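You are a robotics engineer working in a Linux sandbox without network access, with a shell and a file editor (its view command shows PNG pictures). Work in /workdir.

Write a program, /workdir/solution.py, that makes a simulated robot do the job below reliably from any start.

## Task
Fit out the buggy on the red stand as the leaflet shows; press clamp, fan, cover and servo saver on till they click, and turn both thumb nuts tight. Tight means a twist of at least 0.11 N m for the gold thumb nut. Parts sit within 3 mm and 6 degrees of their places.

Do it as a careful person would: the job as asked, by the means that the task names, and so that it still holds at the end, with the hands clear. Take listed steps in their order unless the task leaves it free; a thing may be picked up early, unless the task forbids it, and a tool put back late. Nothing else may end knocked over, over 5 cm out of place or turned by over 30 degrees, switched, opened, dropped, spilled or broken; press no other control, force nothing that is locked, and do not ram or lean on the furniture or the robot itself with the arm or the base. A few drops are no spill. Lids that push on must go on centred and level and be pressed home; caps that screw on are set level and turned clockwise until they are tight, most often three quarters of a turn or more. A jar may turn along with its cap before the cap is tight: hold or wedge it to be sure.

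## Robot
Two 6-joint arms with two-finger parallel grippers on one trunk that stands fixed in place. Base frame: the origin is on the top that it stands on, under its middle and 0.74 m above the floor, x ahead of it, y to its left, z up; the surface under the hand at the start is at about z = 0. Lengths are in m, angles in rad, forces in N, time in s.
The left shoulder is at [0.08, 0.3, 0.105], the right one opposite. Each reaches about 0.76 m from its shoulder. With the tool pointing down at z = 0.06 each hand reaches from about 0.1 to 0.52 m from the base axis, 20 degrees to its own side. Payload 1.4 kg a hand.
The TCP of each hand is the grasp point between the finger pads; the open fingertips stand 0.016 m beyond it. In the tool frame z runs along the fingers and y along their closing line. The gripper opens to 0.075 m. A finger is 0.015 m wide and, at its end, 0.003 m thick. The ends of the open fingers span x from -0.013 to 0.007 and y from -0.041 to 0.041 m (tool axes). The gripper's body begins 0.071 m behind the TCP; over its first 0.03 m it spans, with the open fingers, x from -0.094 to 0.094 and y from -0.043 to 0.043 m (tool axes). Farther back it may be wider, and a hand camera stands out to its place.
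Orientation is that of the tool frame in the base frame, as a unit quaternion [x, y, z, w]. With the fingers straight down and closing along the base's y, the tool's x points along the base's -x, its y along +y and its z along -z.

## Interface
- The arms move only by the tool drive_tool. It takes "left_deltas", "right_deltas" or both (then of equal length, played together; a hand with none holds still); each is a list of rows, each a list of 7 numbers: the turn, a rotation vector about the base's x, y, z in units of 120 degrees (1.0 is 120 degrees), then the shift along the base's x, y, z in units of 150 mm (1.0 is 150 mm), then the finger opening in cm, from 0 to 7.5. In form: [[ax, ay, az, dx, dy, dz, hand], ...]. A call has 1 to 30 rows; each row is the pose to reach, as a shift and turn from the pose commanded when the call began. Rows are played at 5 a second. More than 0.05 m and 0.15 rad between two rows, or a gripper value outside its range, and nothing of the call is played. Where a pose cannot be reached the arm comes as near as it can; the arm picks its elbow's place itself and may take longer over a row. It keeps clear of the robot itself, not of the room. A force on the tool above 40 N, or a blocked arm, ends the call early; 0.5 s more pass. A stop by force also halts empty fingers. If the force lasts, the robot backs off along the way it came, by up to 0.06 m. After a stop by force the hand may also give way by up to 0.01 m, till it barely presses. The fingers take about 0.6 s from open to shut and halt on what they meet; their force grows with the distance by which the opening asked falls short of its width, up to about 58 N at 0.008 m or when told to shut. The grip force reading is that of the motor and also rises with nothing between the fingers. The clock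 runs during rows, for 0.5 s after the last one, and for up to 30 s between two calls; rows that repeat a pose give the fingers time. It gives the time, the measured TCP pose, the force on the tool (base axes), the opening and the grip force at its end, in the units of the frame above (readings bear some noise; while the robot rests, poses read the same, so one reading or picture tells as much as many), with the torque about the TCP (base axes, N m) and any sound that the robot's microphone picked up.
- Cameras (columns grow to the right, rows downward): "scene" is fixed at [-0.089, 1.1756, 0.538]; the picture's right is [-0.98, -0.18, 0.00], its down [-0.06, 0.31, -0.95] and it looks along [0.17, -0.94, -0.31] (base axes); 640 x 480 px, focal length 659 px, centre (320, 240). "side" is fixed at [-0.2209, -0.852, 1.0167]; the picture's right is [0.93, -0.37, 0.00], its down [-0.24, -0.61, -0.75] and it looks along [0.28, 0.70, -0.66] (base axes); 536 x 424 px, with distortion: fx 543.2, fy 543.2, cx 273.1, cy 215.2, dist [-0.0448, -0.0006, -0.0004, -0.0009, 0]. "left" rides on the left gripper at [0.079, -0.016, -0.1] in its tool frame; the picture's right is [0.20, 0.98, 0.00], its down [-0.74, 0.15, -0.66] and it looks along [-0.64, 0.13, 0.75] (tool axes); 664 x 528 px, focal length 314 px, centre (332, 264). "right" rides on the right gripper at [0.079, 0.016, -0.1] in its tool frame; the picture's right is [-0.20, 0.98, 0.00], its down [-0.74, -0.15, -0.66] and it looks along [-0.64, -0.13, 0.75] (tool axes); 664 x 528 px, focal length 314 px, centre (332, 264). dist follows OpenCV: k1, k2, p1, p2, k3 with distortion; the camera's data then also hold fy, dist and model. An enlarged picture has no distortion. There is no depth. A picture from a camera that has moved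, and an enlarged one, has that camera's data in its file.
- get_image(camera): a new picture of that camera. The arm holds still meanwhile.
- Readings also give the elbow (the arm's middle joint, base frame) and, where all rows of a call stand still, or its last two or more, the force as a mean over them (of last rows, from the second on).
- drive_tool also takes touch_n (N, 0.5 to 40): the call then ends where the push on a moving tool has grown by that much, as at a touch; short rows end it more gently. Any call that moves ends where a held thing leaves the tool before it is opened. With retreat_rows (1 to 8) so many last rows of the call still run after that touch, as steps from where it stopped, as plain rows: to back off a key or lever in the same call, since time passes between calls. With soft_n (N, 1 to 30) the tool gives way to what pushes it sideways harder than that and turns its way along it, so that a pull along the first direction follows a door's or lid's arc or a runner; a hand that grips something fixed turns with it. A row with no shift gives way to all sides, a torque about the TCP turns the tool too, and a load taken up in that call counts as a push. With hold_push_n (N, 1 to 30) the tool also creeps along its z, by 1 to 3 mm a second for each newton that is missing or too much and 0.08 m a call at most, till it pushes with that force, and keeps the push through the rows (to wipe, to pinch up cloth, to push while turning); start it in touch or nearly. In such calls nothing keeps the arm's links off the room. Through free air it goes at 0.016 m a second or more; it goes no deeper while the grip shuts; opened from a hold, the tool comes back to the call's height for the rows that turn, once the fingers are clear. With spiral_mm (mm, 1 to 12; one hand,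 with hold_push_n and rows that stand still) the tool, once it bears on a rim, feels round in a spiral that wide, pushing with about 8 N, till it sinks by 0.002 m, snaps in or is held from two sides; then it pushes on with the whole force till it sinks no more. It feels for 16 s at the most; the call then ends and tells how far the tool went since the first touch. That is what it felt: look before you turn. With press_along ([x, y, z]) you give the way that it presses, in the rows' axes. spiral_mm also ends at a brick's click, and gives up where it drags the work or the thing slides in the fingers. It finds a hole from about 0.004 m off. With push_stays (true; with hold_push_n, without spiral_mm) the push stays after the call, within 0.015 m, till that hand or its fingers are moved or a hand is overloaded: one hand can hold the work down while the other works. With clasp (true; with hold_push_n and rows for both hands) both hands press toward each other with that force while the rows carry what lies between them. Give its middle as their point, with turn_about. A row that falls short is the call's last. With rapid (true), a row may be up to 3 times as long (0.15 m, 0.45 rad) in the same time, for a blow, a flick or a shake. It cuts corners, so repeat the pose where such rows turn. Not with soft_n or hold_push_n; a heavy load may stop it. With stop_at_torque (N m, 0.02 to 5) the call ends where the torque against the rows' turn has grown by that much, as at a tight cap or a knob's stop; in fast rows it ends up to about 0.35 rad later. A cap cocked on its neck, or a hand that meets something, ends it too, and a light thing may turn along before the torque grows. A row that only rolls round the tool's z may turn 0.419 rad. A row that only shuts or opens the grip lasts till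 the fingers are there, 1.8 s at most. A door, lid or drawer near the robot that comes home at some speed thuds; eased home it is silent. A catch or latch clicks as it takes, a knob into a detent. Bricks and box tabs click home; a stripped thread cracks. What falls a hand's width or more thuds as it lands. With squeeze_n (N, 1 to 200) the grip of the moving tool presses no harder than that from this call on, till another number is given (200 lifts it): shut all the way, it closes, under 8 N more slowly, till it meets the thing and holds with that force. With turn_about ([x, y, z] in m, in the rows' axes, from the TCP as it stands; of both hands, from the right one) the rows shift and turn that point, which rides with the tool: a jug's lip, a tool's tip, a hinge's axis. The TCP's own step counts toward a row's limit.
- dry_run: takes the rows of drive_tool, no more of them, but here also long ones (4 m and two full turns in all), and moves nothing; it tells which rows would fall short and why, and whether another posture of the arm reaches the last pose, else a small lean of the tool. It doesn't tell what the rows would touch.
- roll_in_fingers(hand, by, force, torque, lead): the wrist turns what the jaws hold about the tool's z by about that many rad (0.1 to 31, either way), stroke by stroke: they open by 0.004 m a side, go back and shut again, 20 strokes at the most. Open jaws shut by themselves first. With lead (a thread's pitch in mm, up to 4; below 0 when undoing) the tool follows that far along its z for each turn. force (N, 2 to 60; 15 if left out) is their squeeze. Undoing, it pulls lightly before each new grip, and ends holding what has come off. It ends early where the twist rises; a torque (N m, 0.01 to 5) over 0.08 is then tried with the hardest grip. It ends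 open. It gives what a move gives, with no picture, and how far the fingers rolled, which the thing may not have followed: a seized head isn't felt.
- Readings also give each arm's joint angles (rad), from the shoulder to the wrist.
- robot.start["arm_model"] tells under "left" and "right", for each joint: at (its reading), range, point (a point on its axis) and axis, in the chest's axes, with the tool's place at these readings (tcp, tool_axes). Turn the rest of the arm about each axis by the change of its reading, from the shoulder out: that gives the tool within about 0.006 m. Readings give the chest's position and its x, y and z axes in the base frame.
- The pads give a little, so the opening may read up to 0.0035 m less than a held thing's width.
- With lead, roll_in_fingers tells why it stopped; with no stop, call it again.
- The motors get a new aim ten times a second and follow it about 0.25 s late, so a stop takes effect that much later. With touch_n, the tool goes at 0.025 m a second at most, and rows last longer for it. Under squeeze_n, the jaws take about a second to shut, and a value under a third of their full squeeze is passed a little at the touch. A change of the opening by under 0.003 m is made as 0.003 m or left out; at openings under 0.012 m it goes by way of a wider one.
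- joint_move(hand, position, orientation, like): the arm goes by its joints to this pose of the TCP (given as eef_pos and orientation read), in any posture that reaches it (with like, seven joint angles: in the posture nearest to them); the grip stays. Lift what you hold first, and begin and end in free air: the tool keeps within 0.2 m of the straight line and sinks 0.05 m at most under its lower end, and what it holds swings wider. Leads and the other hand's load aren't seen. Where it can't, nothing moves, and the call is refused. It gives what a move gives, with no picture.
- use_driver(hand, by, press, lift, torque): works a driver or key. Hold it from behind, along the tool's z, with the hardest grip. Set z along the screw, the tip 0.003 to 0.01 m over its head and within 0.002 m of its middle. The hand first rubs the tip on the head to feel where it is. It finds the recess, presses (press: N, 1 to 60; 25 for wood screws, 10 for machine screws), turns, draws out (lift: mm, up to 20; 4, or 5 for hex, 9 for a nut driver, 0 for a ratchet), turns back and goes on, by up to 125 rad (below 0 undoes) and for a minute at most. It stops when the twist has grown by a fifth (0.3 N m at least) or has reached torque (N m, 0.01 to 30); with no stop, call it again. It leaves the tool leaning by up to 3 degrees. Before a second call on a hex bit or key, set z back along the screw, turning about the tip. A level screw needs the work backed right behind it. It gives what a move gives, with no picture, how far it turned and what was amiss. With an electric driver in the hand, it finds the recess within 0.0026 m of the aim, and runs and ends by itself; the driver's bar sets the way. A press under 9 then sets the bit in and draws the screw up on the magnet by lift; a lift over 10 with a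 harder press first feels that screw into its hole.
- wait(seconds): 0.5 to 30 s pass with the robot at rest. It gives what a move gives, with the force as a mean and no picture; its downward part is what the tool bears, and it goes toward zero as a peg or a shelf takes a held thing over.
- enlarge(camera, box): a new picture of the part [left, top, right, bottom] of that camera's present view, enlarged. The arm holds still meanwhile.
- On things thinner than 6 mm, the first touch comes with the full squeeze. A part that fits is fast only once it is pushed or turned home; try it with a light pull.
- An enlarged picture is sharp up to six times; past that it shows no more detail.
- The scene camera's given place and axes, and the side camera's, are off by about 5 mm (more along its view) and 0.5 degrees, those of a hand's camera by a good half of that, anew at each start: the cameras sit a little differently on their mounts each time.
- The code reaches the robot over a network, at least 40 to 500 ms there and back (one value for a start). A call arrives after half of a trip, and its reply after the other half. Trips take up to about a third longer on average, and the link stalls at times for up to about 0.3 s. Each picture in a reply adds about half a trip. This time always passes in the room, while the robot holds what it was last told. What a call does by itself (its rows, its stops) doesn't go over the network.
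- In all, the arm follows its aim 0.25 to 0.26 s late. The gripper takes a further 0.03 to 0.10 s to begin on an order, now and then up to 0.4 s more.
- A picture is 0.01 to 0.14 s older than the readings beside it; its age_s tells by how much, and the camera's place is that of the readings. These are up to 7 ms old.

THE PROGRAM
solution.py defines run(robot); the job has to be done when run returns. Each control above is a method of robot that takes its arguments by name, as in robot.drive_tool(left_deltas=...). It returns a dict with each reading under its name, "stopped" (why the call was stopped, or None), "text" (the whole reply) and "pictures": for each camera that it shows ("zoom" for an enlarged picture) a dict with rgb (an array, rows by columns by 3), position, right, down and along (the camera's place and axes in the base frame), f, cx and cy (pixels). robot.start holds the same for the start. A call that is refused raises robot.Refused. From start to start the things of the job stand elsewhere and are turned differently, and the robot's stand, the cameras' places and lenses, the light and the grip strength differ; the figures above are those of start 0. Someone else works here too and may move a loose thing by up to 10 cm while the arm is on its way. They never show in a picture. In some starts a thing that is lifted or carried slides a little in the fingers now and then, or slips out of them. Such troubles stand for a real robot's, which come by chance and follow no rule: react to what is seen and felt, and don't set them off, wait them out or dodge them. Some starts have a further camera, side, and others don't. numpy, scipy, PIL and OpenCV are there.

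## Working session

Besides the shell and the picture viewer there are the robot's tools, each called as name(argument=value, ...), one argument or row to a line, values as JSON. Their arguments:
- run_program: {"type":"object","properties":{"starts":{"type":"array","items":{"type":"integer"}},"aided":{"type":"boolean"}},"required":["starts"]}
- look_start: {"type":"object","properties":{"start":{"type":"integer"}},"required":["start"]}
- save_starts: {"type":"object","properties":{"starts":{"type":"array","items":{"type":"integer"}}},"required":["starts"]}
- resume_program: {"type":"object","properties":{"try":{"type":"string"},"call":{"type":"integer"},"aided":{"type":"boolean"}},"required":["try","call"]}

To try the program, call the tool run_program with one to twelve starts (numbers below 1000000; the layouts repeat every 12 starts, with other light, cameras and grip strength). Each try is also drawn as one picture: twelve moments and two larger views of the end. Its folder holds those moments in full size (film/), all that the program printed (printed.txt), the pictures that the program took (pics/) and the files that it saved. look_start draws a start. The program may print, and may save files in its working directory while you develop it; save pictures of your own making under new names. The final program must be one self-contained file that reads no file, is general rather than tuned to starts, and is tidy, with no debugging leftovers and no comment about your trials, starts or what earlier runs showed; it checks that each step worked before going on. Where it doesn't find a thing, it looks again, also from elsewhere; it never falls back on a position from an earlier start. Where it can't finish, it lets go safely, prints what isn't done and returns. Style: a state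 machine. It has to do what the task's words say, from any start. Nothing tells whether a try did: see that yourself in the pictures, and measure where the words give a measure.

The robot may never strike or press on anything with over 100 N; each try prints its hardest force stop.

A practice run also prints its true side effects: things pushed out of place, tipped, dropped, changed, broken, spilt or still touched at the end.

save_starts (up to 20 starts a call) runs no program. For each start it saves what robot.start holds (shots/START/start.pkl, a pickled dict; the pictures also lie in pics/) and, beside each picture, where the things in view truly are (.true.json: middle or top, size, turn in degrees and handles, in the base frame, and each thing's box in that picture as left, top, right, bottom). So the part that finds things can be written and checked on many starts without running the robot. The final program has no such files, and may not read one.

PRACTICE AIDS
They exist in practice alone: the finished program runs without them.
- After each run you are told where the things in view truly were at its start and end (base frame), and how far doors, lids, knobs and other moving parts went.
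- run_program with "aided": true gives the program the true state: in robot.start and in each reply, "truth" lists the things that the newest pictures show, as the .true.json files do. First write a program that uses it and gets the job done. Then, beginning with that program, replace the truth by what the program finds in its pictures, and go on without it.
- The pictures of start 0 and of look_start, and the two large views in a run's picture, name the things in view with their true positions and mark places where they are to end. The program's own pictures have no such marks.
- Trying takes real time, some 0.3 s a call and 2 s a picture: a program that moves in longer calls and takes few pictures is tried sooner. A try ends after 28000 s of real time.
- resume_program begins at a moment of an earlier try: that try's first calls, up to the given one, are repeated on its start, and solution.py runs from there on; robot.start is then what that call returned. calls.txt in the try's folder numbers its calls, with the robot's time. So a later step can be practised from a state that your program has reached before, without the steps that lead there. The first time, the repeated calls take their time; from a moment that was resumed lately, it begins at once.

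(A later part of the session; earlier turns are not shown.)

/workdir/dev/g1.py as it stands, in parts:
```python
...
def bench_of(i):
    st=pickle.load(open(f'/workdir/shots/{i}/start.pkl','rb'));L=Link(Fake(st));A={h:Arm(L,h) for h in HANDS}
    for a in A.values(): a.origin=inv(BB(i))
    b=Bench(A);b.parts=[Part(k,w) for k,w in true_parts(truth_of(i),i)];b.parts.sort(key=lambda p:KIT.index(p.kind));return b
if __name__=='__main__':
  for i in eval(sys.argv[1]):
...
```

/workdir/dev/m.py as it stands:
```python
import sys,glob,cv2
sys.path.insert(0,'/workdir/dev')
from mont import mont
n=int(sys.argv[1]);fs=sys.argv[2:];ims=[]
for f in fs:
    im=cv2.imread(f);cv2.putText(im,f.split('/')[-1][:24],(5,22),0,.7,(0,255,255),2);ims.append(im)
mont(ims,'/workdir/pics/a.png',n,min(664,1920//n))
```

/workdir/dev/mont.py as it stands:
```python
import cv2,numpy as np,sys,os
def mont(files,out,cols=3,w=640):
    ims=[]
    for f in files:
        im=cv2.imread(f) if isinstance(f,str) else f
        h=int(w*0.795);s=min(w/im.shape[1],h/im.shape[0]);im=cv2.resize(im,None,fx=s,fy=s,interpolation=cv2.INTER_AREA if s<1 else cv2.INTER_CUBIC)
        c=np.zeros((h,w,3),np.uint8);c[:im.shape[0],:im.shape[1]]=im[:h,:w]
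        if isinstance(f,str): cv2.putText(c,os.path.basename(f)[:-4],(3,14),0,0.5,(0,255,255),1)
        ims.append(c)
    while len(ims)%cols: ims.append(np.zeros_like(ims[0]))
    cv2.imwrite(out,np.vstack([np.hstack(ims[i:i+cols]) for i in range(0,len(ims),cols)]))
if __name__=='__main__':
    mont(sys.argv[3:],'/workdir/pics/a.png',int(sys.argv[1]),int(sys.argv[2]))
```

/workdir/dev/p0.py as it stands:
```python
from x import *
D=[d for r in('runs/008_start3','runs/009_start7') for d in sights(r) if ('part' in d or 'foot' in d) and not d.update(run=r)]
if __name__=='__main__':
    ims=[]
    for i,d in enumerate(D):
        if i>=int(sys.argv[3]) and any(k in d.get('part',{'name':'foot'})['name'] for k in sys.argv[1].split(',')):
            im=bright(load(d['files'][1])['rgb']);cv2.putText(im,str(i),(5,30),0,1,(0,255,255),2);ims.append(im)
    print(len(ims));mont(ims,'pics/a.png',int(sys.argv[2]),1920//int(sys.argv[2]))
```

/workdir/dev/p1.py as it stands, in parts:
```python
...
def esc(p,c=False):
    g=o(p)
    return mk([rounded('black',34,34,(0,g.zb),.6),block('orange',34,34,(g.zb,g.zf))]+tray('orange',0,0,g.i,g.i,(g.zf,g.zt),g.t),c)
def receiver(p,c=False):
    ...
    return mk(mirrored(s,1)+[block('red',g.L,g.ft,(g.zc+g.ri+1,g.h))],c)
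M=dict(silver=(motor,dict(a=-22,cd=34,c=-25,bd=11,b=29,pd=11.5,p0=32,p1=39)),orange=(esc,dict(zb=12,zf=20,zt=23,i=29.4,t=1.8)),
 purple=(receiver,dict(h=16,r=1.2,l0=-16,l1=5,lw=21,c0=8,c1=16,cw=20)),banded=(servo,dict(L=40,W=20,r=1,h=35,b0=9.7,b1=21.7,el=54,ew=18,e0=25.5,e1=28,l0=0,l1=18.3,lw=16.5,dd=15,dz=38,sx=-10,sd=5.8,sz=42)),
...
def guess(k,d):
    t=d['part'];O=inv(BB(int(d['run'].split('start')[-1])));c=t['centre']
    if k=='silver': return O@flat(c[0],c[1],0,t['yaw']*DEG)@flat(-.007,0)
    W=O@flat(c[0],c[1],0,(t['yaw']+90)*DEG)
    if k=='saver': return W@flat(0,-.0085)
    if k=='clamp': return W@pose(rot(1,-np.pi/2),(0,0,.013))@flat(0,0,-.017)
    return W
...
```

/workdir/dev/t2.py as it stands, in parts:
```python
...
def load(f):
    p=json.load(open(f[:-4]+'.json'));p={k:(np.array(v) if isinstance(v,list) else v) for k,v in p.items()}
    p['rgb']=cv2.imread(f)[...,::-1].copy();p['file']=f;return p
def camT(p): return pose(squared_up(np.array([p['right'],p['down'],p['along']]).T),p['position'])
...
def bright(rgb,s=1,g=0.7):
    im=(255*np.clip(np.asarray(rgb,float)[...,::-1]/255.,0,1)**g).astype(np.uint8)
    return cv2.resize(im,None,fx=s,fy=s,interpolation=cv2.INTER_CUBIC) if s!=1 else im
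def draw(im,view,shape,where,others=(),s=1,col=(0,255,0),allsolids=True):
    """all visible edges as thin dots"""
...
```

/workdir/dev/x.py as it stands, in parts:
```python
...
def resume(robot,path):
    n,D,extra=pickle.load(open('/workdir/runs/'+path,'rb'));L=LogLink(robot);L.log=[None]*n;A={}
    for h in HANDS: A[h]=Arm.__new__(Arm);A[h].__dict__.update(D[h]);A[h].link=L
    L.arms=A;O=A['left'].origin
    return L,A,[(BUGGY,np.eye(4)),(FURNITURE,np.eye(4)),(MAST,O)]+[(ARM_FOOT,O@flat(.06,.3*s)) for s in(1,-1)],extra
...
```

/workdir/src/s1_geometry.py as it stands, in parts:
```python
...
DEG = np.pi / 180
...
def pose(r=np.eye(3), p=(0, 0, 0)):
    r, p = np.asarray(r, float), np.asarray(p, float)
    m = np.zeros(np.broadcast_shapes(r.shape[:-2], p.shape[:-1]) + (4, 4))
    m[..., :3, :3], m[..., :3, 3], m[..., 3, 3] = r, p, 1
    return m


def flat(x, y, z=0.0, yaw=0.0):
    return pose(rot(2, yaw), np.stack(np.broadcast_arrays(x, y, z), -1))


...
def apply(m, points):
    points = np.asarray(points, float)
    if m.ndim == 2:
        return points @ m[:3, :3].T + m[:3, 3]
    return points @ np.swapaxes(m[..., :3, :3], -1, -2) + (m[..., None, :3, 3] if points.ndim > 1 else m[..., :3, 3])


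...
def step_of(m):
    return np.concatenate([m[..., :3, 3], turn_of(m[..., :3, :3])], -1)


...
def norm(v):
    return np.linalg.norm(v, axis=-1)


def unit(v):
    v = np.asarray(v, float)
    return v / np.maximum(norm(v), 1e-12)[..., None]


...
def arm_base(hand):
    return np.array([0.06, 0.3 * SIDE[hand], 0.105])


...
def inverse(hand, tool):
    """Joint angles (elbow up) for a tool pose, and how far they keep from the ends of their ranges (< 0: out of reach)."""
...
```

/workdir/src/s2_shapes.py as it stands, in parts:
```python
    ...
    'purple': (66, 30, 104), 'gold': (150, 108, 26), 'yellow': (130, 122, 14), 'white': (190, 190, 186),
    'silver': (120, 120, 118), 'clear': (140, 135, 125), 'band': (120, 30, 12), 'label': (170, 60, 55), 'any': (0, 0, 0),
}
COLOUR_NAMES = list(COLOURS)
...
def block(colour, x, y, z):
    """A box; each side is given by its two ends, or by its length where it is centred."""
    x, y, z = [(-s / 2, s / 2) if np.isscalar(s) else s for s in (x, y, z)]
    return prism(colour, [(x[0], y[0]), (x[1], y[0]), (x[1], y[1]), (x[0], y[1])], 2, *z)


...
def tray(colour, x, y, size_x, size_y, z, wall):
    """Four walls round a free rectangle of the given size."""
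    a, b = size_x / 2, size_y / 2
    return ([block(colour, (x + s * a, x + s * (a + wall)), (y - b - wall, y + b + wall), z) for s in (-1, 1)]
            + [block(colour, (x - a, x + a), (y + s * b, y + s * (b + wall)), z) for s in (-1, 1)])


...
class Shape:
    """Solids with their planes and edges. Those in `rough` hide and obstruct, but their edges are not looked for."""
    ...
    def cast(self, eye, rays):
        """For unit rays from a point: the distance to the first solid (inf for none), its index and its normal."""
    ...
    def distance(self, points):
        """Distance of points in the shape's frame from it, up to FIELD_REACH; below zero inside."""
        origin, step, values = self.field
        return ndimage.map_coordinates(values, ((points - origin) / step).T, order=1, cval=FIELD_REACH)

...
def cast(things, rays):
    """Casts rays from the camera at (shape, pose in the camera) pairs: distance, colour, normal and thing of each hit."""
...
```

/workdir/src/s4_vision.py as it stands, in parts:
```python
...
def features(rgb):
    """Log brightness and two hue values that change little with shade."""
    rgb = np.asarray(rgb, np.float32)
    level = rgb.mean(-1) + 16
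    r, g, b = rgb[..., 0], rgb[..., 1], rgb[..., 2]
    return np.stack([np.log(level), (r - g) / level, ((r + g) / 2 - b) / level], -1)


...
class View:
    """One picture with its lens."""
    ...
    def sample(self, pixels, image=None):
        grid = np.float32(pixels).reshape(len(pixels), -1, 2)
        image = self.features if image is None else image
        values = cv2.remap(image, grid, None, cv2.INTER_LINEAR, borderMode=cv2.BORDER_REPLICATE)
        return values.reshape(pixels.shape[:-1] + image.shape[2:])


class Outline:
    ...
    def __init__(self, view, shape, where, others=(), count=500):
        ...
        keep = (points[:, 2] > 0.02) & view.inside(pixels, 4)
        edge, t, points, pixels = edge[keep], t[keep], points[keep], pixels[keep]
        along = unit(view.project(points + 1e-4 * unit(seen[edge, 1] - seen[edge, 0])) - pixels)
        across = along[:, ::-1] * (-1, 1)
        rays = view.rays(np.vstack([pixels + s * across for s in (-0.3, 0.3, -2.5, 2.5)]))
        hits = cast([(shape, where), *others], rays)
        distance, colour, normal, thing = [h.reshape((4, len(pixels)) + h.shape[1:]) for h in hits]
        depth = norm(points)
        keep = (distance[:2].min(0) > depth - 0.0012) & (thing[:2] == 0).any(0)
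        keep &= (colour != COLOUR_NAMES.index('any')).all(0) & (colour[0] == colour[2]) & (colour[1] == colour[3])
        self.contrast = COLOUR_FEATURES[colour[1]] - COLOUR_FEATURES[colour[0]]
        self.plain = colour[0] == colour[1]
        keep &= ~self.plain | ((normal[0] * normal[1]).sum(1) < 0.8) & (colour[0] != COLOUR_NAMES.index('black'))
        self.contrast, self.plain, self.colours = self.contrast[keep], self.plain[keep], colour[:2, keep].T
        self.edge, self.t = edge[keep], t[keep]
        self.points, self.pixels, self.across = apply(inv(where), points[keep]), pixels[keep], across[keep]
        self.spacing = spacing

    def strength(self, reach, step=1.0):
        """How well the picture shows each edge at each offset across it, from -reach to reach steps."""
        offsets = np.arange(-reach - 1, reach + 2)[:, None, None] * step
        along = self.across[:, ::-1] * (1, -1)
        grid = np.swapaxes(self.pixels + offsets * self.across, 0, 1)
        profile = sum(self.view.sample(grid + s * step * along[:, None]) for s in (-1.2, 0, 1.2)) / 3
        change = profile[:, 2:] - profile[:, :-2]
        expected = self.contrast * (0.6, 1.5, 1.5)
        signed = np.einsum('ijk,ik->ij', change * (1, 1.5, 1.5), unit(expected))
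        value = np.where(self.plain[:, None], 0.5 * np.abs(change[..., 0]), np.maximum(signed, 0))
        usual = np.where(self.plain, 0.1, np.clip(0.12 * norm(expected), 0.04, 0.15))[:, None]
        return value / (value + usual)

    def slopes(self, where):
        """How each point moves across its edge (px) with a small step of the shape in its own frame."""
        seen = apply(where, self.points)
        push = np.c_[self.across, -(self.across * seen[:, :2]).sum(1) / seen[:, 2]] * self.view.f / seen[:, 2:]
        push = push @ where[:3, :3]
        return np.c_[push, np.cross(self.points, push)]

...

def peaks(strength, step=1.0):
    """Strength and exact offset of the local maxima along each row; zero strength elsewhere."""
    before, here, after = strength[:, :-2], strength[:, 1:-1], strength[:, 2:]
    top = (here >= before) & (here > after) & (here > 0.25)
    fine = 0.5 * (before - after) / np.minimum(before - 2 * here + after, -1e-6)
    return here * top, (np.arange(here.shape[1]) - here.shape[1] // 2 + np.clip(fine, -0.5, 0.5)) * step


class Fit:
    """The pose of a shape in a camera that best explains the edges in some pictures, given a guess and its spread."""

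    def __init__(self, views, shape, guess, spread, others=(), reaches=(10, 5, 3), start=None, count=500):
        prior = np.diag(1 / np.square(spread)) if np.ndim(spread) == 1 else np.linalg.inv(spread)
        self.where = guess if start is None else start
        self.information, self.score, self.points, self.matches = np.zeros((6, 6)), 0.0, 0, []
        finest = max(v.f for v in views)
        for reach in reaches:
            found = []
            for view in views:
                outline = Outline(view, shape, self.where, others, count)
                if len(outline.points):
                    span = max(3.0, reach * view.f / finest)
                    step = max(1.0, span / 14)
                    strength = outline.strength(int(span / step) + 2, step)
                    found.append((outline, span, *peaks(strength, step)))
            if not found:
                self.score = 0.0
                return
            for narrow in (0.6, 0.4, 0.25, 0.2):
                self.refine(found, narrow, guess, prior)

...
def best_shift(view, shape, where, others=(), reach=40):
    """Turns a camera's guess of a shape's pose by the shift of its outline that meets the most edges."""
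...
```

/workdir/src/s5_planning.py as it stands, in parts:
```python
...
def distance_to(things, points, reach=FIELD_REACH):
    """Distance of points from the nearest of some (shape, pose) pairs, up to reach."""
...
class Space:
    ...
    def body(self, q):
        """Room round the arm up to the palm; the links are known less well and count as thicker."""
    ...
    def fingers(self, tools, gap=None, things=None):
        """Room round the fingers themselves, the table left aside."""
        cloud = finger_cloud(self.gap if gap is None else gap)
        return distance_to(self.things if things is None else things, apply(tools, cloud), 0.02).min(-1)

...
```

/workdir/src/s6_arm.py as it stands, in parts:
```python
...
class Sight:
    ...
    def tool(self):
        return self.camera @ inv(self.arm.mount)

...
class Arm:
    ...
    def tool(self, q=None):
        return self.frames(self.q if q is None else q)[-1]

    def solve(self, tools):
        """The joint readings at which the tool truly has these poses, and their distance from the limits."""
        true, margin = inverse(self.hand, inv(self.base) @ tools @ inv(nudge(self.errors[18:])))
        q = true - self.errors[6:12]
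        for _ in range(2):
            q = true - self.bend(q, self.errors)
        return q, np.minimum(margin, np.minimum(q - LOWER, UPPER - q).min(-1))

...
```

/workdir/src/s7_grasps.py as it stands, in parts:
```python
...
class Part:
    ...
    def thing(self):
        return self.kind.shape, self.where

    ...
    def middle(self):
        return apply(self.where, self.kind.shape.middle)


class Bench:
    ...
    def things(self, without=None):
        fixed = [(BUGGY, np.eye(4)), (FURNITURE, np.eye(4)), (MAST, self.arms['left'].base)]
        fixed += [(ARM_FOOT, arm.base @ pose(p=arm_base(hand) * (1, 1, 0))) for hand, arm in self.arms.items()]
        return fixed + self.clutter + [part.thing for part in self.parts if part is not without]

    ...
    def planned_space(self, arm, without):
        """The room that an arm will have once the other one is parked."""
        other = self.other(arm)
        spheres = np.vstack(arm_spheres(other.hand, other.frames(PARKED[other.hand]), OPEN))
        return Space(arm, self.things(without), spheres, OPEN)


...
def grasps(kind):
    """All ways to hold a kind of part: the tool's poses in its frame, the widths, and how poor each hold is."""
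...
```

```bash
cd /workdir; cat runs/012_start7/out.txt | sed 's/  */ /g'; cat dev/g1.txt | grep -E "layout|l pick +(inf|[4-9]\.|[0-9][0-9]\.).*r pick +(inf|[4-9]\.|[0-9][0-9]\.)" | sed 's/  */ /g'
```

```text
cost 0.0
 inspect speed controller 0.82 [ 2.6 -0.9 -2. 5.6 -2.8 -8.3]
grip (array([-0.0005, -0.0005, -0.001 ]), 0) 0.0333 52.9 [-0.5 -0.7 2. ]
in hand 0.66 [ 0. -0. -2.8 -4.1 -8.7 -6.6] gap 0.0333
buggy 0.87 [ 0.8 1. -0.1 -1.6 1.5 3.1]
spiral [ 2.3 -0.1 4.2 -1.9 -4. 5.8] [ 1.4 -3.5 3.3 5.8 -52.7 7.9] [ 2. -0.4 6.2] 17.2 9.5 ['the left tool went since the first touch: [-0.0013, -0.0016, -0.0007]']
 resync [ 1.7 -2.8 3.7 9.2 -55.2 7.9] [-0.6 0.2 0.9] [-0. 1. -0. 1. 4. -0.] 0.9
spiral [ 2.4 1.3 4.6 0.9 -1.4 6. ] [ 4.4 0.1 4.3 -53.2 -18.6 1.3] [-2.3 -2.2 3.8] 17.3 10.7 ['the left tool went since the first touch: [0.0017, -0.0018, 0.0001]']
 resync [ 4. -0.9 4.6 -57.5 -18.3 0.5] [ 0.8 -0.6 1. ] [ 1. 2. -0. -1. -4. -0.] 0.8
spiral [-0.7 1.7 4.2 -0.5 1. 4.5] [ 0.4 -4.5 1.9 17.5 -4.4 16.3] [-2.2 2.3 3.7] 17.3 10.6 ['the left tool went since the first touch: [0.0009, -0.004, -0.0016]']
 resync [-0.1 -3. 2.4 20.2 -3.1 19.1] [ 1.9 -0.6 1.6] [-3. 1. 0. -3. 2. 0.] 0.9
spiral [-3.7 1.3 4.3 -1.6 2.1 -8. ] [ 0.2 -4.9 1.8 17.1 -15.4 -3.4] [2. 1. 5.4] 16.9 10.5 ['the left tool went since the first touch: [0.004, -0.0041, -0.0021]']
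 resync [ 0.1 -2.7 2.3 22.8 -15.4 0.5] [ 0.1 -0.1 0.9] [-4. 1. 0. -2. 6. 0.] 0.9
spiral [-1.9 -0.3 4.2 2. 2.2 4.5] [ -0.5 -0.1 2.4 -63.2 -18.6 5.6] [-2.3 -3. 3.7] 17.0 11.3 ['the left tool went since the first touch: [0.0009, -0.0006, -0.002]']
 resync [ -0.6 -2.1 2.8 -68.9 -19.3 2.4] [0.8 0.2 1.1] [ 3. 2. 0. -0. -5. 0.] 0.9
spiral [-0.6 -2.8 2.6 -3.1 -2.4 0.8] [-0.2 -3.4 1.8 7.2 -7. 15.8] [-0.2 1.7 2.9] 17.2 11.5 ['the left tool went since the first touch: [0.0001, -0.0003, 0.0]']
 resync [-0.2 -2.8 2.3 8.2 -8.6 16.9] [ 1.4 -0.2 1.3] [-1. 2. -0. -0. 1. 0.] 0.9
spiral [ 2.4 -1.2 4.2 -0.9 0.5 -7.2] [ 0.9 -2.9 2.6 -13.9 20.2 6.9] [-5.8 0.7 4.7] 17.3 12.3 ['the left tool went since the first touch: [-0.0012, 0.0001, -0.0017]']
 resync [ -0.1 -2.5 2.8 -15.7 22.7 8.9] [-0.1 0.4 0.6] [-2. 2. -1. -3. -2. -0.] 0.9
spiral [ 2.7 0. 4.5 -0.6 0.3 8.3] [ 4.7 -5.9 4.2 31.8 -9.1 13.2] [-0.1 3.6 3.8] 17.1 12.5 ['the left tool went since the first touch: [0.0019, -0.0051, 0.0005]']
 resync [ 4.2 -3.9 4.9 38.6 -8.1 13.2] [-0.6 -0.3 0. ] [-2. 1. -0. -4. 6. -2.] 0.8
in hand 0.83 [ 0.6 0.1 -1.3 -3.9 8.1 3. ] gap 0.0333
buggy 0.88 [ 0.3 1.2 -0.2 -3.3 3.7 3.6]
circle [ 2.6 0.3 5.5 -0.9 -3.1 2.5] [[3.0, -0.4, 5.4], [9.6, -1.3, 5.2], [7.3, -0.3, 5.2], [6.9, -0.3, 5.3], [11.9, -1.0, 5.2], [14.3, -2.3, 5.3], [11.8, -1.7, 5.3], [18.6, -2.1, 5.7]] [ 1.2 -0.1 2.6]
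circle [ 2.2 1.6 5.5 -0.1 -1.7 1.3] [[2.5, 1.0, 5.2], [2.6, 2.3, 5.3], [2.7, 1.9, 5.3], [2.8, 2.7, 5.2], [2.8, 3.0, 5.3], [2.9, 3.9, 5.2], [3.2, 3.7, 5.3], [3.3, 4.1, 5.4]] [0.5 0.2 2.7]
circle [-1.1 2.1 5.3 2.1 1.1 -0.4] [[-0.8, 2.5, 5.3], [1.4, 1.6, 5.4], [1.3, 3.0, 5.4], [1.7, 3.8, 5.1], [1.6, 4.1, 5.1], [1.3, 5.1, 5.2], [3.0, 5.1, 5.3], [3.1, 4.6, 5.3]] [-1. -0.3 1.4]
circle [-3.2 2. 5.4 -0.1 1.1 6.3] [[-2.9, 2.1, 5.4], [-2.6, 2.9, 5.3], [-2.0, 2.6, 5.4], [-2.4, 2.1, 5.7], [-0.3, 2.2, 5.5], [4.2, 3.3, 5.4], [1.5, 3.4, 5.3], [3.8, 2.9, 5.6]] [-1. 1.2 1.3]
circle [-0.6 -0.6 5.3 -1.1 -3.3 -6.7] [[0.1, 0.5, 5.4], [0.8, 0.1, 5.2], [1.4, -0.5, 5.4], [1.3, 0.3, 5.3], [1.4, 1.7, 5.2], [1.8, 2.1, 5.3], [2.0, 1.5, 5.1], [3.4, 1.2, 5.4]] [0.7 0.4 1.4]
circle [ 0.2 -3.1 3.7 -3. -3.4 -1.8] [[0.7, -2.7, 3.4], [0.8, -2.9, 3.5], [2.1, -3.2, 3.6], [2.1, -1.9, 3.6], [2.2, -2.1, 3.6], [2.2, -2.2, 3.5], [2.2, -1.8, 3.8], [2.2, -2.2, 3.5]] [-0.1 -0.7 2.2]
circle [ 0.4 -0.1 3.8 0.1 -1.4 -2.7] [[0.7, -1.2, 3.4], [1.0, -0.9, 3.4], [2.3, -1.4, 3.7], [2.1, -0.9, 3.6], [2.1, -1.3, 3.6], [2.3, -1.2, 3.7], [2.3, -1.1, 3.7], [2.2, -1.6, 3.6]] [ 0.9 -0.1 2.3]
circle [ 3.3 -0.6 5.6 -1.2 -5.3 5.5] [[3.6, -1.9, 5.6], [4.6, -1.9, 5.7], [7.8, -2.7, 5.4], [11.2, -2.9, 5.2], [13.2, -2.5, 5.2], [16.2, -3.6, 5.8], [18.9, -3.0, 5.7], [3.6, -1.5, 5.4]] [0.1 0. 1. ]
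layout 0
 receiver | l pick inf 0d put 0.0 both inf | r pick inf 0d put 0.3 both inf 0.5s
layout 1
 servo sa | l pick 4.6 36d put 0.0 both 7.3 | r pick inf 0d put inf both inf 2.6s
layout 2
 fan | l pick inf 0d put 0.0 both inf | r pick inf 0d put 0.1 both inf 1.2s
 pack | l pick inf 0d put 0.0 both inf | r pick inf 0d put 0.1 both inf 0.8s
layout 3
 clamp | l pick inf 0d put 1.2 both inf | r pick inf 0d put 1.1 both inf 0.5s
 speed co | l pick inf 0d put 0.1 both inf | r pick inf 0d put 0.2 both inf 0.6s
 pack | l pick inf 0d put 0.0 both inf | r pick 6.5 36d put 0.1 both inf 5.6s
layout 4
 speed co | l pick inf 0d put 0.0 both inf | r pick 4.2 36d put 0.1 both 8.3 2.1s
 pack | l pick inf 0d put 0.0 both inf | r pick inf 0d put 0.1 both inf 3.5s
 thumb nu | l pick inf 0d put 0.0 both inf | r pick inf 0d put 0.0 both inf 18.9s
layout 5
 cover | l pick 5.3 24d put 0.0 both inf | r pick inf 0d put inf both inf 1.3s
 pack | l pick inf 0d put 0.0 both inf | r pick inf 0d put 10.7 both inf 0.7s
 thumb nu | l pick inf 0d put 0.0 both inf | r pick inf 0d put 0.6 both inf 16.0s
 thumb nu | l pick 6.1 24d put 0.0 both 7.2 | r pick inf 0d put 3.7 both inf 13.1s
layout 6
 motor | l pick inf 0d put 1.6 both inf | r pick inf 0d put 5.1 both inf 0.8s
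 clamp | l pick inf 0d put 1.1 both inf | r pick inf 0d put 1.3 both inf 1.5s
 thumb nu | l pick inf 0d put 0.0 both inf | r pick inf 0d put 0.0 both inf 18.2s
layout 7
 receiver | l pick inf 0d put 0.0 both inf | r pick inf 0d put inf both inf 0.6s
 cover | l pick 4.2 24d put 0.0 both 6.3 | r pick inf 0d put inf both inf 2.2s
 servo sa | l pick inf 0d put 0.0 both inf | r pick inf 0d put inf both inf 0.2s
layout 8
 motor | l pick inf 0d put 1.6 both inf | r pick inf 0d put 5.1 both inf 0.8s
 fan | l pick inf 0d put 0.0 both inf | r pick 9.6 42d put 1.6 both inf 1.8s
 servo sa | l pick 4.1 6d put 0.0 both 4.6 | r pick inf 0d put 2.6 both inf 0.7s
layout 9
layout 10
 servo | l pick inf 0d put 0.2 both inf | r pick inf 0d put 0.8 both inf 1.4s
 thumb nu | l pick inf 0d put 0.0 both inf | r pick inf 0d put 0.5 both inf 16.4s
layout 11
 speed co | l pick inf 0d put 0.0 both inf | r pick inf 0d put 0.1 both inf 1.4s
 servo | l pick inf 0d put 0.2 both inf | r pick inf 0d put 0.8 both inf 1.2s
 strap | l pick inf 0d put 0.0 both inf | r pick inf 0d put 0.1 both inf 26.4s
```

```bash
cd /workdir
cat > dev/g2.py <<'E'
from g1 import *
BALL=lambda r:Shape([],[('hand',unit(np.random.default_rng(0).normal(size=(60,3)))*r)])
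def render(things,target,az,el,dist=.5,size=(480,400),f=900,spheres=None):
    aim=rot(2,az*DEG)@rot(1,-np.pi/2-el*DEG)@rot(2,np.pi/2);cam=pose(aim,target-dist*aim[:,2])
    u,v=np.meshgrid(np.arange(size[0])-size[0]/2,np.arange(size[1])-size[1]/2);rays=unit(np.stack([u,v,0*u+f],-1).reshape(-1,3))
    out=[]
    for r in np.array_split(rays,24):
        d,c,n,t=cast([(s,inv(cam)@w) for s,w in things],r);col=np.array([(110,110,120) if k=='any' else COLOURS[k] for k in COLOUR_NAMES],float)[c]
        if spheres is not None:
            C=apply(inv(cam),spheres[:,:3]);al=r@C.T;h=spheres[:,3]**2-((C**2).sum(1)-al**2);e=np.where((h>0)&(al>0),al-np.sqrt(np.maximum(h,0)),np.inf);k=e.argmin(1);e=e.min(1);m=e<d
            n[m]=unit(r[m]*e[m,None]-C[k[m]]);col[m]=(60,140,60);t[m]=0
        out.append(np.where(t[:,None]<0,col*1.4,(col+25)*(0.6+0.9*np.abs(n@unit([.3,-.5,-1])))[:,None]))
    return np.clip(np.vstack(out),0,255).reshape(size[1],size[0],3)[...,::-1].astype(np.uint8).copy()
if __name__=='__main__':
  ims=[]
  for i,name,k in [(0,'rece',0),(2,'fan',0),(2,'pack',0),(3,'speed',0),(4,'pack',0),(4,'thumb',0),(5,'pack',0),(5,'thumb',0),(6,'clamp',0),(6,'thumb',0),(7,'rece',0),(7,'servo sa',0),(8,'motor',0),(10,'servo',0),(10,'thumb',0),(11,'speed',0),(11,'servo',0),(11,'strap',0),(8,'fan',0),(4,'speed',0)]:
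    b=bench_of(i);ps=[p for p in b.parts if p.kind.name.startswith(name)];p=ps[k]
    if name=='thumb': p=min(ps,key=lambda p:distance_to(b.things(p),p.middle[None]+Z*.03)[0])
    im=render(b.things(),p.middle,180,89.9,1.0,(380,380),1100);cv2.circle(im,(190,190),4,(0,255,0),-1)
    cv2.putText(im,f'{i} {name} {(p.middle[:2]*1000).round()}',(5,20),0,.6,(0,255,255),2);ims.append(im)
    for q in b.parts[:b.parts.index(p)]: q.where=q.kind.seats[0]
    s=f'{i} {name}'
    for h,a in b.arms.items():
        sp=b.planned_space(a,p);T,W,_=grasps(p.kind);T=p.where@T;q,m=a.solve(T);ok=m>.02;s+=f' | {h[0]} d={norm((p.middle-apply(a.base,arm_base(h)))[:2]):.2f} ik {ok.sum()}'
        if ok.any():
            sp.gap=W.max()+.012;ok&=sp.body(q)>.002;s+=f' body {ok.sum()}';ok&=np.array([sp.fingers(t[None],w+.006)[0]>.0005 if o else False for t,w,o in zip(T,W,ok)]);s+=f' fing {ok.sum()}'
    print(s)
  mont(ims,'pics/a.png',5,380)
E
python3 dev/g2.py
```

```text
0 rece | l d=0.24 ik 255 body 2 fing 0 | r d=0.54 ik 108 body 0 fing 0
2 fan | l d=0.26 ik 124 body 21 fing 0 | r d=0.54 ik 49 body 0 fing 0
2 pack | l d=0.46 ik 184 body 10 fing 0 | r d=0.26 ik 99 body 17 fing 1
3 speed | l d=0.33 ik 248 body 0 fing 0 | r d=0.55 ik 30 body 0 fing 0
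4 pack | l d=0.46 ik 189 body 13 fing 0 | r d=0.23 ik 109 body 24 fing 5
4 thumb | l d=0.19 ik 558 body 52 fing 0 | r d=0.49 ik 313 body 16 fing 0
5 pack | l d=0.38 ik 78 body 1 fing 0 | r d=0.48 ik 123 body 0 fing 0
5 thumb | l d=0.36 ik 460 body 53 fing 17 | r d=0.70 ik 0
6 clamp | l d=0.48 ik 57 body 19 fing 0 | r d=0.49 ik 126 body 40 fing 0
6 thumb | l d=0.23 ik 540 body 13 fing 0 | r d=0.54 ik 115 body 6 fing 0
7 rece | l d=0.16 ik 280 body 50 fing 0 | r d=0.64 ik 12 body 12 fing 0
7 servo sa | l d=0.35 ik 26 body 0 fing 0 | r d=0.58 ik 6 body 0 fing 0
8 motor | l d=0.52 ik 36 body 8 fing 0 | r d=0.45 ik 28 body 27 fing 0
10 servo | l d=0.11 ik 140 body 0 fing 0 | r d=0.54 ik 30 body 0 fing 0
10 thumb | l d=0.67 ik 5 body 5 fing 0 | r d=0.30 ik 492 body 340 fing 0
11 speed | l d=0.45 ik 250 body 0 fing 0 | r d=0.34 ik 262 body 0 fing 0
11 servo | l d=0.14 ik 119 body 0 fing 0 | r d=0.56 ik 0
11 strap | l d=0.65 ik 3 body 1 fing 1 | r d=0.31 ik 97 body 58 fing 46
8 fan | l d=0.09 ik 148 body 0 fing 0 | r d=0.54 ik 26 body 4 fing 4
4 speed | l d=0.12 ik 300 body 14 fing 0 | r d=0.52 ik 126 body 8 fing 4
```

View /workdir/pics/a.png

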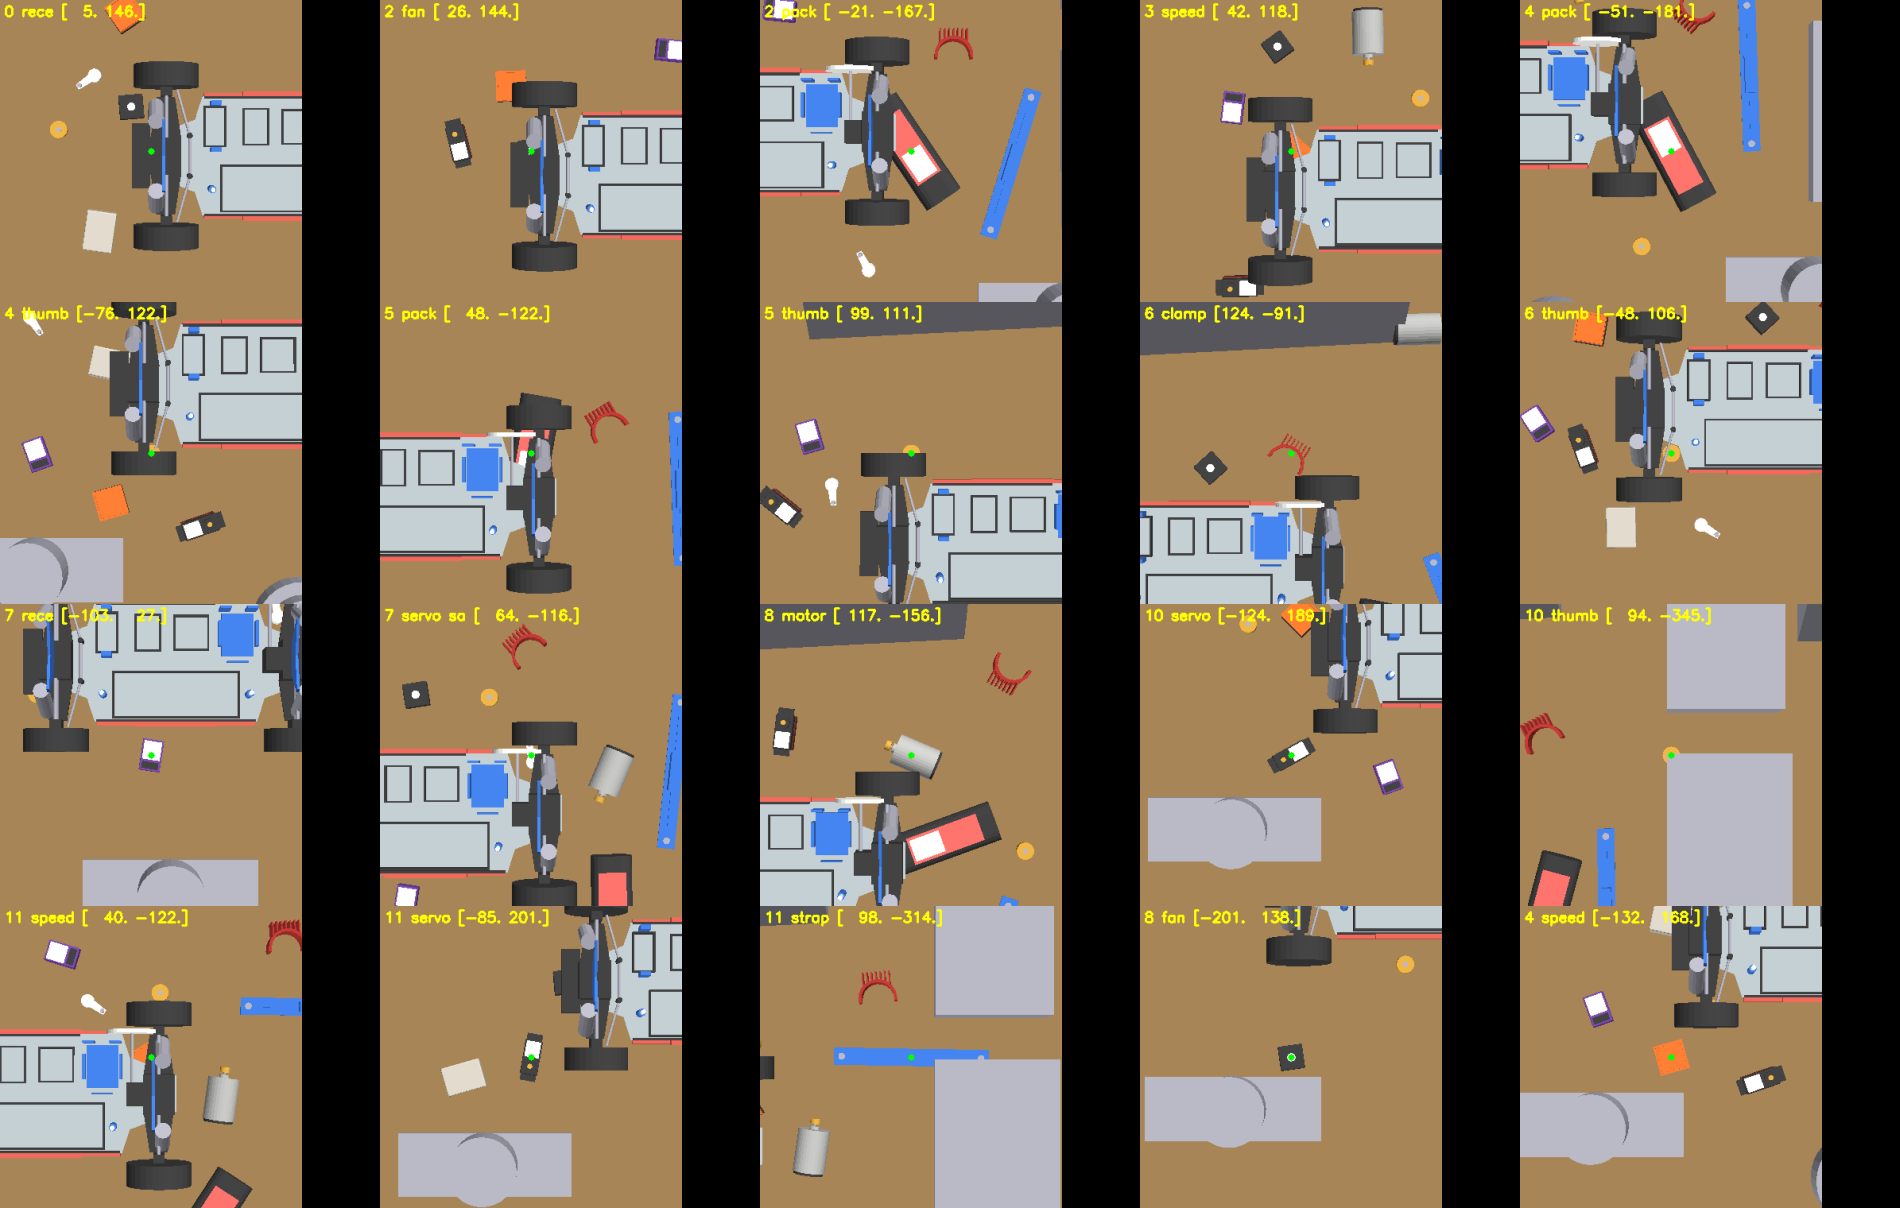

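```bash
cd /workdir
ls runs/011_start7/pics | head -20; python3 - <<'E'
import sys;sys.path.insert(0,'dev')
from x import *
L,A,things,parts=resume(type('r',(),dict(start=None)),'010_start7/ck20.pkl');a=A['left']
fs=sorted(glob.glob('runs/011_start7/pics/*.png'),key=lambda f:int(os.path.basename(f).split('_')[0]))
fs=[f for f in fs if 'zoom' in f];print(fs[-8:])
from t2 import camT
W=dict(parts)['speed controller'];ims=[]
p=load(fs[-5]);v=View(p);q=inverse('left',camT(p)@inv(a.stated_mount))[0];cam=a.tool(q)@a.mount;sh=CONTROLLER.shape
w=best_shift(v,sh,inv(cam)@W,reach=30)[0]
for sp in ([.005,.005,.0001,.001,.001,.1],[.005,.005,.005,.05,.05,.1]):
    f=Fit([v],sh,inv(cam)@W,sp,(),(12,8,5,4),start=w);print(f.score,(step_of(inv(W)@cam@f.where)*1000).round(1),np.sqrt(np.diag(np.linalg.inv(f.information)))*1000)
    im=draw(bright(v.rgb,3),v,sh,f.where,s=3);ims.append(im[300:1300,500:1460])
mont(ims,'pics/a.png',2,960)
E
```

```text
029_zoom.json
029_zoom.png
036_zoom.json
036_zoom.png
040_left.json
040_left.png
041_zoom.json
041_zoom.png
150_left.json
150_left.png
151_zoom.json
151_zoom.png
192_left.json
192_left.png
193_zoom.json
193_zoom.png
205_left.json
205_left.png
['runs/011_start7/pics/029_zoom.png', 'runs/011_start7/pics/036_zoom.png', 'runs/011_start7/pics/041_zoom.png', 'runs/011_start7/pics/151_zoom.png', 'runs/011_start7/pics/193_zoom.png']
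0.7948637805843024 [ 2.1 -0.2  0.   0.2  0.2 -9.6] [0.1541 0.1462 0.2559 3.8154 6.9267 3.0399]
0.781629299043192 [  2.8  -0.7  -2.   13.8 -13.9  -4.1] [0.1542 0.1259 0.1979 3.5789 6.8807 2.7852]
```

View /workdir/pics/a.png

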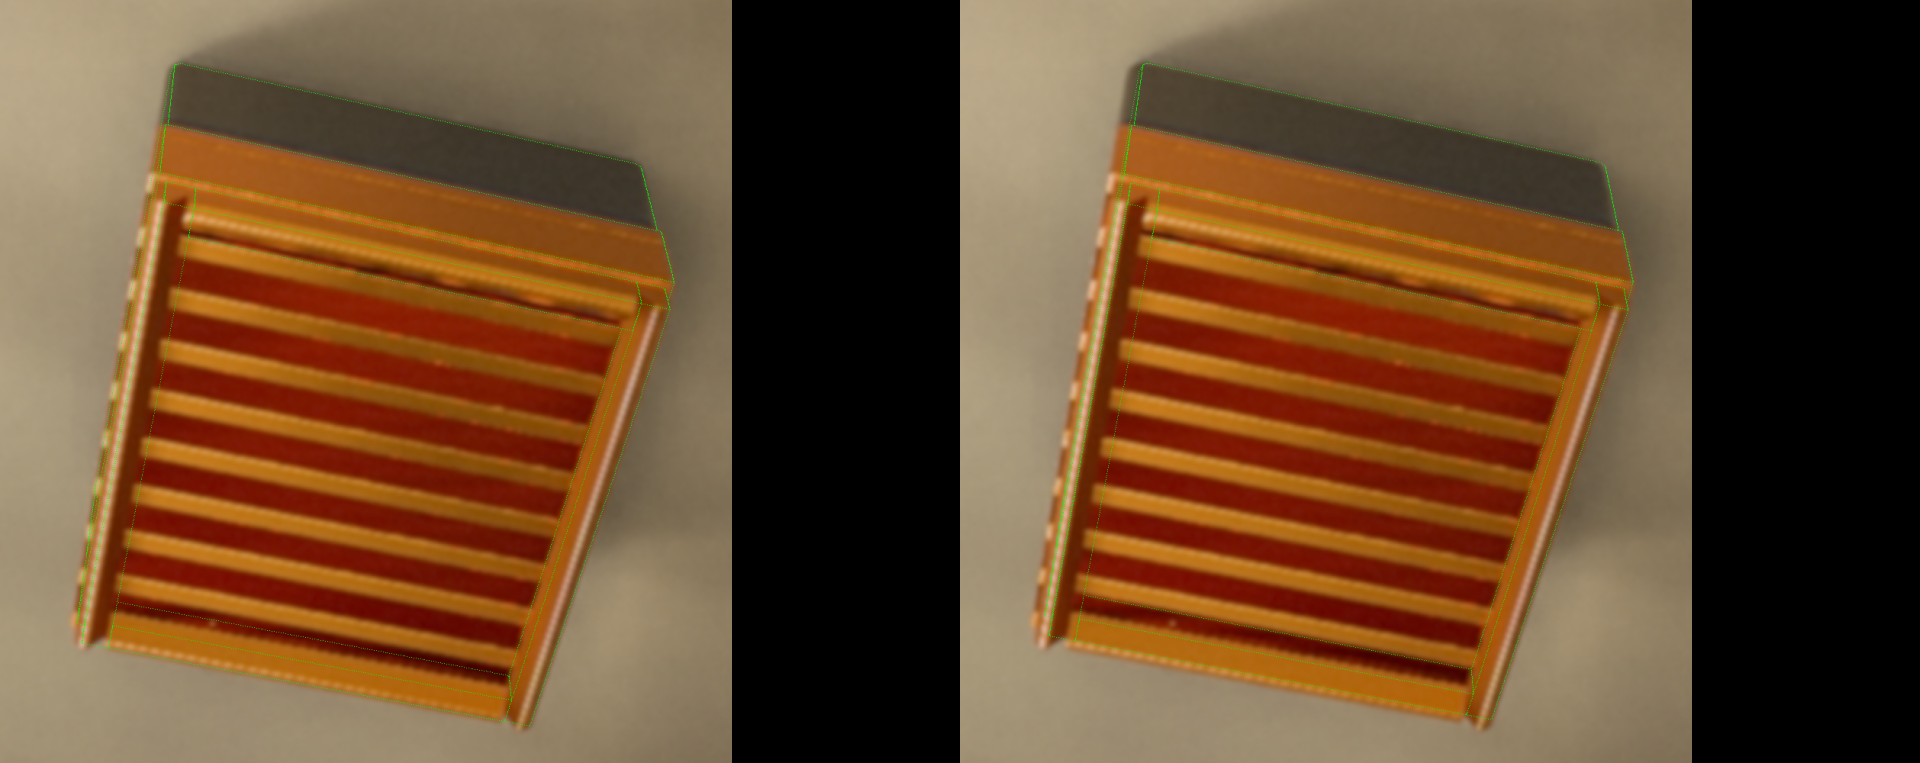

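```bash
cd /workdir; python3 - <<'E'
s=open('src/s4_vision.py').read()
s=s.replace("keep = (distance[:2].min(0) > depth - 0.0012) & (thing[:2] == 0).any(0)","keep = (distance[:2].max(0) > depth - 0.0008) & (thing[:2] == 0).any(0) & ((thing[:2] == 0) | (distance[:2] > depth - 0.0012)).all(0)")
old=s[s.index("    def strength(self, reach, step=1.0):"):s.index("    def slopes(self, where):")]
new='''    def candidates(self, reach, step):
        """The strength and the exact offset of each edge that the picture shows across each point, within reach steps."""
        offsets = np.arange(-reach - 3, reach + 4)[:, None, None] * step
        along = self.across[:, ::-1] * (1, -1)
        grid = np.swapaxes(self.pixels + offsets * self.across, 0, 1)
        rgb = sum(self.view.sample(grid + s * step * along[:, None]) for s in (-1.2, 0, 1.2)) / 3
        profile = features(rgb)
        change = profile[:, 3:-1] - profile[:, 1:-3]
        expected = self.contrast * (0.6, 1.5, 1.5)
        signed = np.einsum('ijk,ik->ij', change * (1, 1.5, 1.5), unit(expected))
        value = np.where(self.plain[:, None], 0.5 * np.abs(change[..., 0]), np.maximum(signed, 0))
        value /= value + np.where(self.plain, 0.1, np.clip(0.12 * norm(expected), 0.04, 0.15))[:, None]
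        here = value[:, 1:-1]
        strength = here * ((here >= value[:, :-2]) & (here > value[:, 2:]) & (here > 0.25))
        slope = rgb[:, 2:] - rgb[:, :-2]
        near = np.einsum('ijck,ijc->ijk', np.lib.stride_tricks.sliding_window_view(slope, 5, 1), slope[:, 2:-2])
        top = near[..., 1:4].argmax(-1)[..., None]
        before, peak, after = np.moveaxis(np.take_along_axis(near, top + np.arange(3), -1), -1, 0)
        fine = np.clip(0.5 * (before - after) / np.minimum(before - 2 * peak + after, -1e-6), -0.6, 0.6)
        return strength, (np.arange(-reach, reach + 1) + top[..., 0] - 1 + fine) * step

'''
s=s.replace(old,new)
old=s[s.index("def peaks("):s.index("class Fit:")]
s=s.replace(old,"")
s=s.replace("""                    strength = outline.strength(int(span / step) + 2, step)
                    found.append((outline, span, *peaks(strength, step)))
""","""                    found.append((outline, span, *outline.candidates(int(span / step) + 1, step)))
""")
s=s.replace("        image = self.features if image is None else image\n","        image = self.rgb if image is None else image\n")
open('src/s4_vision.py','w').write(s)
s=open('src/s2_shapes.py').read()
s=s.replace("'label': (170, 60, 55),","'label': (170, 60, 55),\n    'groove': (100, 22, 4),")
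open('src/s2_shapes.py','w').write(s)
s=open('dev/p1.py').read()
s=s.replace("block('orange',34,34,(g.zb,g.zf))]+tray('orange',0,0,g.i,g.i,(g.zf,g.zt),g.t),c)","block('orange',34,34,(g.zb,g.zf))]+[block('groove',g.i,((k-.5)*g.fp+g.ft/2,(k+.5)*g.fp-g.ft/2),(g.zf-1,g.zf+.05)) for k in range(-3,4)]+tray('orange',0,0,g.i,g.i,(g.zf,g.zt),g.t),c)").replace("i=29.4,t=1.8)","i=29.4,t=1.8,fp=3.7,ft=1.4)")
s=s.replace("W=O@flat(c[0],c[1],0,(t['yaw']+90)*DEG)","W=O@flat(c[0],c[1],0,(t['yaw']+90)*DEG)")
open('dev/p1.py','w').write(s)
E
cp dev/c7.pkl dev/c7_old.pkl; time python3 dev/p1.py orange,purple,banded,fan,clear fit
```

```text
orange [0.79 0.74 0.85 0.79 0.9  0.77 0.52]
zb=11.84, zf=19.62, zt=22.83, i=29.01, t=1.80, fp=3.66, ft=1.24
[0.75 0.75 0.83 0.73 0.85 0.75 0.5 ] depth [ 1.1  3.2  2.   0.2 -0.  -0.3 -3.7]
purple [0.98 0.94 0.93 0.93 0.91]
h=15.93, r=0.87, l0=-16.12, l1=5.01, lw=20.15, c0=7.48, c1=15.54, cw=19.09
[0.97 0.93 0.92 0.93 0.9 ] depth [1.5 1.  1.8 0.7 0.1]
banded [0.98 0.94 0.99 0.88 0.86]
L=39.74(±0.17), W=19.73(±0.10), r=1.07, h=33.94(±0.16), b0=9.52, b1=21.05(±0.12), el=53.79(±0.24), ew=17.68(±0.10), e0=26.41(±0.14), e1=27.99(±0.14), l0=-0.07, l1=18.08(±0.09), lw=16.18(±0.09), dd=13.11(±0.19), dz=37.62(±0.18), sx=-10.07, sd=5.65, sz=40.76(±0.19)
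[0.98 0.91 0.98 0.86 0.84] depth [-0.7 -0.6 -0.   0.2  1.1]
fan [0.94 0.89 0.78 0.83]
w=27.87, h=11.17, r=0.99(±0.09), d=9.18
[0.93 0.85 0.79 0.79] depth [1.6 4.  0.4 1.2]
clear [0.89 0.9  0.89 0.73]
l=45.18(±0.17), w=33.32(±0.15), r=1.22(±0.11)
[0.88 0.88 0.85 0.7 ] depth [-0.7 -0.6 -0.8 -0.1]
real	0m41.489s
user	0m43.854s
sys	0m6.733s
```

```bash
cd /workdir; cp pics/a.png pics/b.png; time python3 dev/p1.py silver,saver,gold,pack,strap,clamp fit "P.update(dict(fp=5.0) if k=='clamp' else {})"
```

```text
silver [0.65 0.63 0.61 0.45 0.57 0.7  0.71 0.71 0.5  0.68 0.52 0.72 0.77 0.72]
a=-23.41, cd=33.70(±0.08), c=-26.43, bd=11.55(±0.09), b=28.52, pd=11.96, p0=31.21, p1=36.69
[0.63 0.62 0.59 0.41 0.52 0.7  0.7  0.72 0.47 0.66 0.53 0.7  0.75 0.71] depth [ 0.5  1.3  0.6  0.2 -0.7  0.3  0.  -1.7  1.4  3.7  0.8  2.2  1.3  0.7]
saver [0.92 0.75 0.77 0.67 0.64]
d=15.05, h=10.96, w0=10.39(±0.12), w1=6.21, l=23.91(±0.11), z0=7.88(±0.08)
[0.9  0.73 0.75 0.63 0.62] depth [-0.2  0.8 -0.2 -1.2  0.8]
gold [0.61 0.78 0.75 0.66 0.74 0.9 ]
d=20.03, h=10.12
[0.5  0.71 0.65 0.59 0.67 0.86] depth [ 0.3  0.2  0.3  0.6 -0.3 -0.1]
pack [0.7  0.68 0.64 0.66 0.7  0.65 0.71 0.71 0.66 0.66 0.72 0.73 0.68 0.7 ]
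h=23.94(±0.16), w=47.73(±0.13), l=132.19(±0.34), lw=30.97, l0=-47.29(±0.15), l1=36.23(±0.12), ww=24.89, w0=-1.48(±0.09), w1=33.78(±0.12)
[0.8  0.58 0.59 0.6  0.76 0.5  0.76 0.63 0.77 0.8  0.7  0.76 0.6  0.7 ] depth [-1.6  1.9  1.8  1.7 -2.4  0.5 -3.3 -1.5 -0.1 -2.6  0.9  0.   0.6 -2. ]
strap [1.   0.95 0.97 0.93 1.   0.95 0.91 0.95 0.88 0.98 0.96 0.98 0.96 0.97 0.98]
w=19.84, l=177.67(±0.48), t=2.41, hw=11.34(±0.10), hl=43.17(±0.19), h=13.12, rw=3.00(±4.00), rl=128.00(±4.00), rh=2.00(±4.00)
[1.   0.96 0.97 0.96 1.   0.92 0.91 0.95 0.93 0.97 0.95 0.97 0.96 0.97 0.98] depth [-0.4  1.1  1.   0.4 -1.5  1.  -0.5 -0.5 -1.8 -0.4  0.3 -0.5  0.2  1.  -0.1]
clamp [0.86 0.9  0.94 0.7  0.9  0.89 0.95]
L=25.65(±0.09), zc=2.96, ri=18.41, ro=21.92, yo=21.82, yi=18.38, fp=4.97, ft=1.63, h=33.63(±0.11)
[0.85 0.9  0.94 0.68 0.93 0.89 0.94] depth [ 1.3 -0.   1.2 -0.4 -0.3 -0.8 -1.4]
real	0m27.495s
user	0m35.687s
sys	0m0.812s
```

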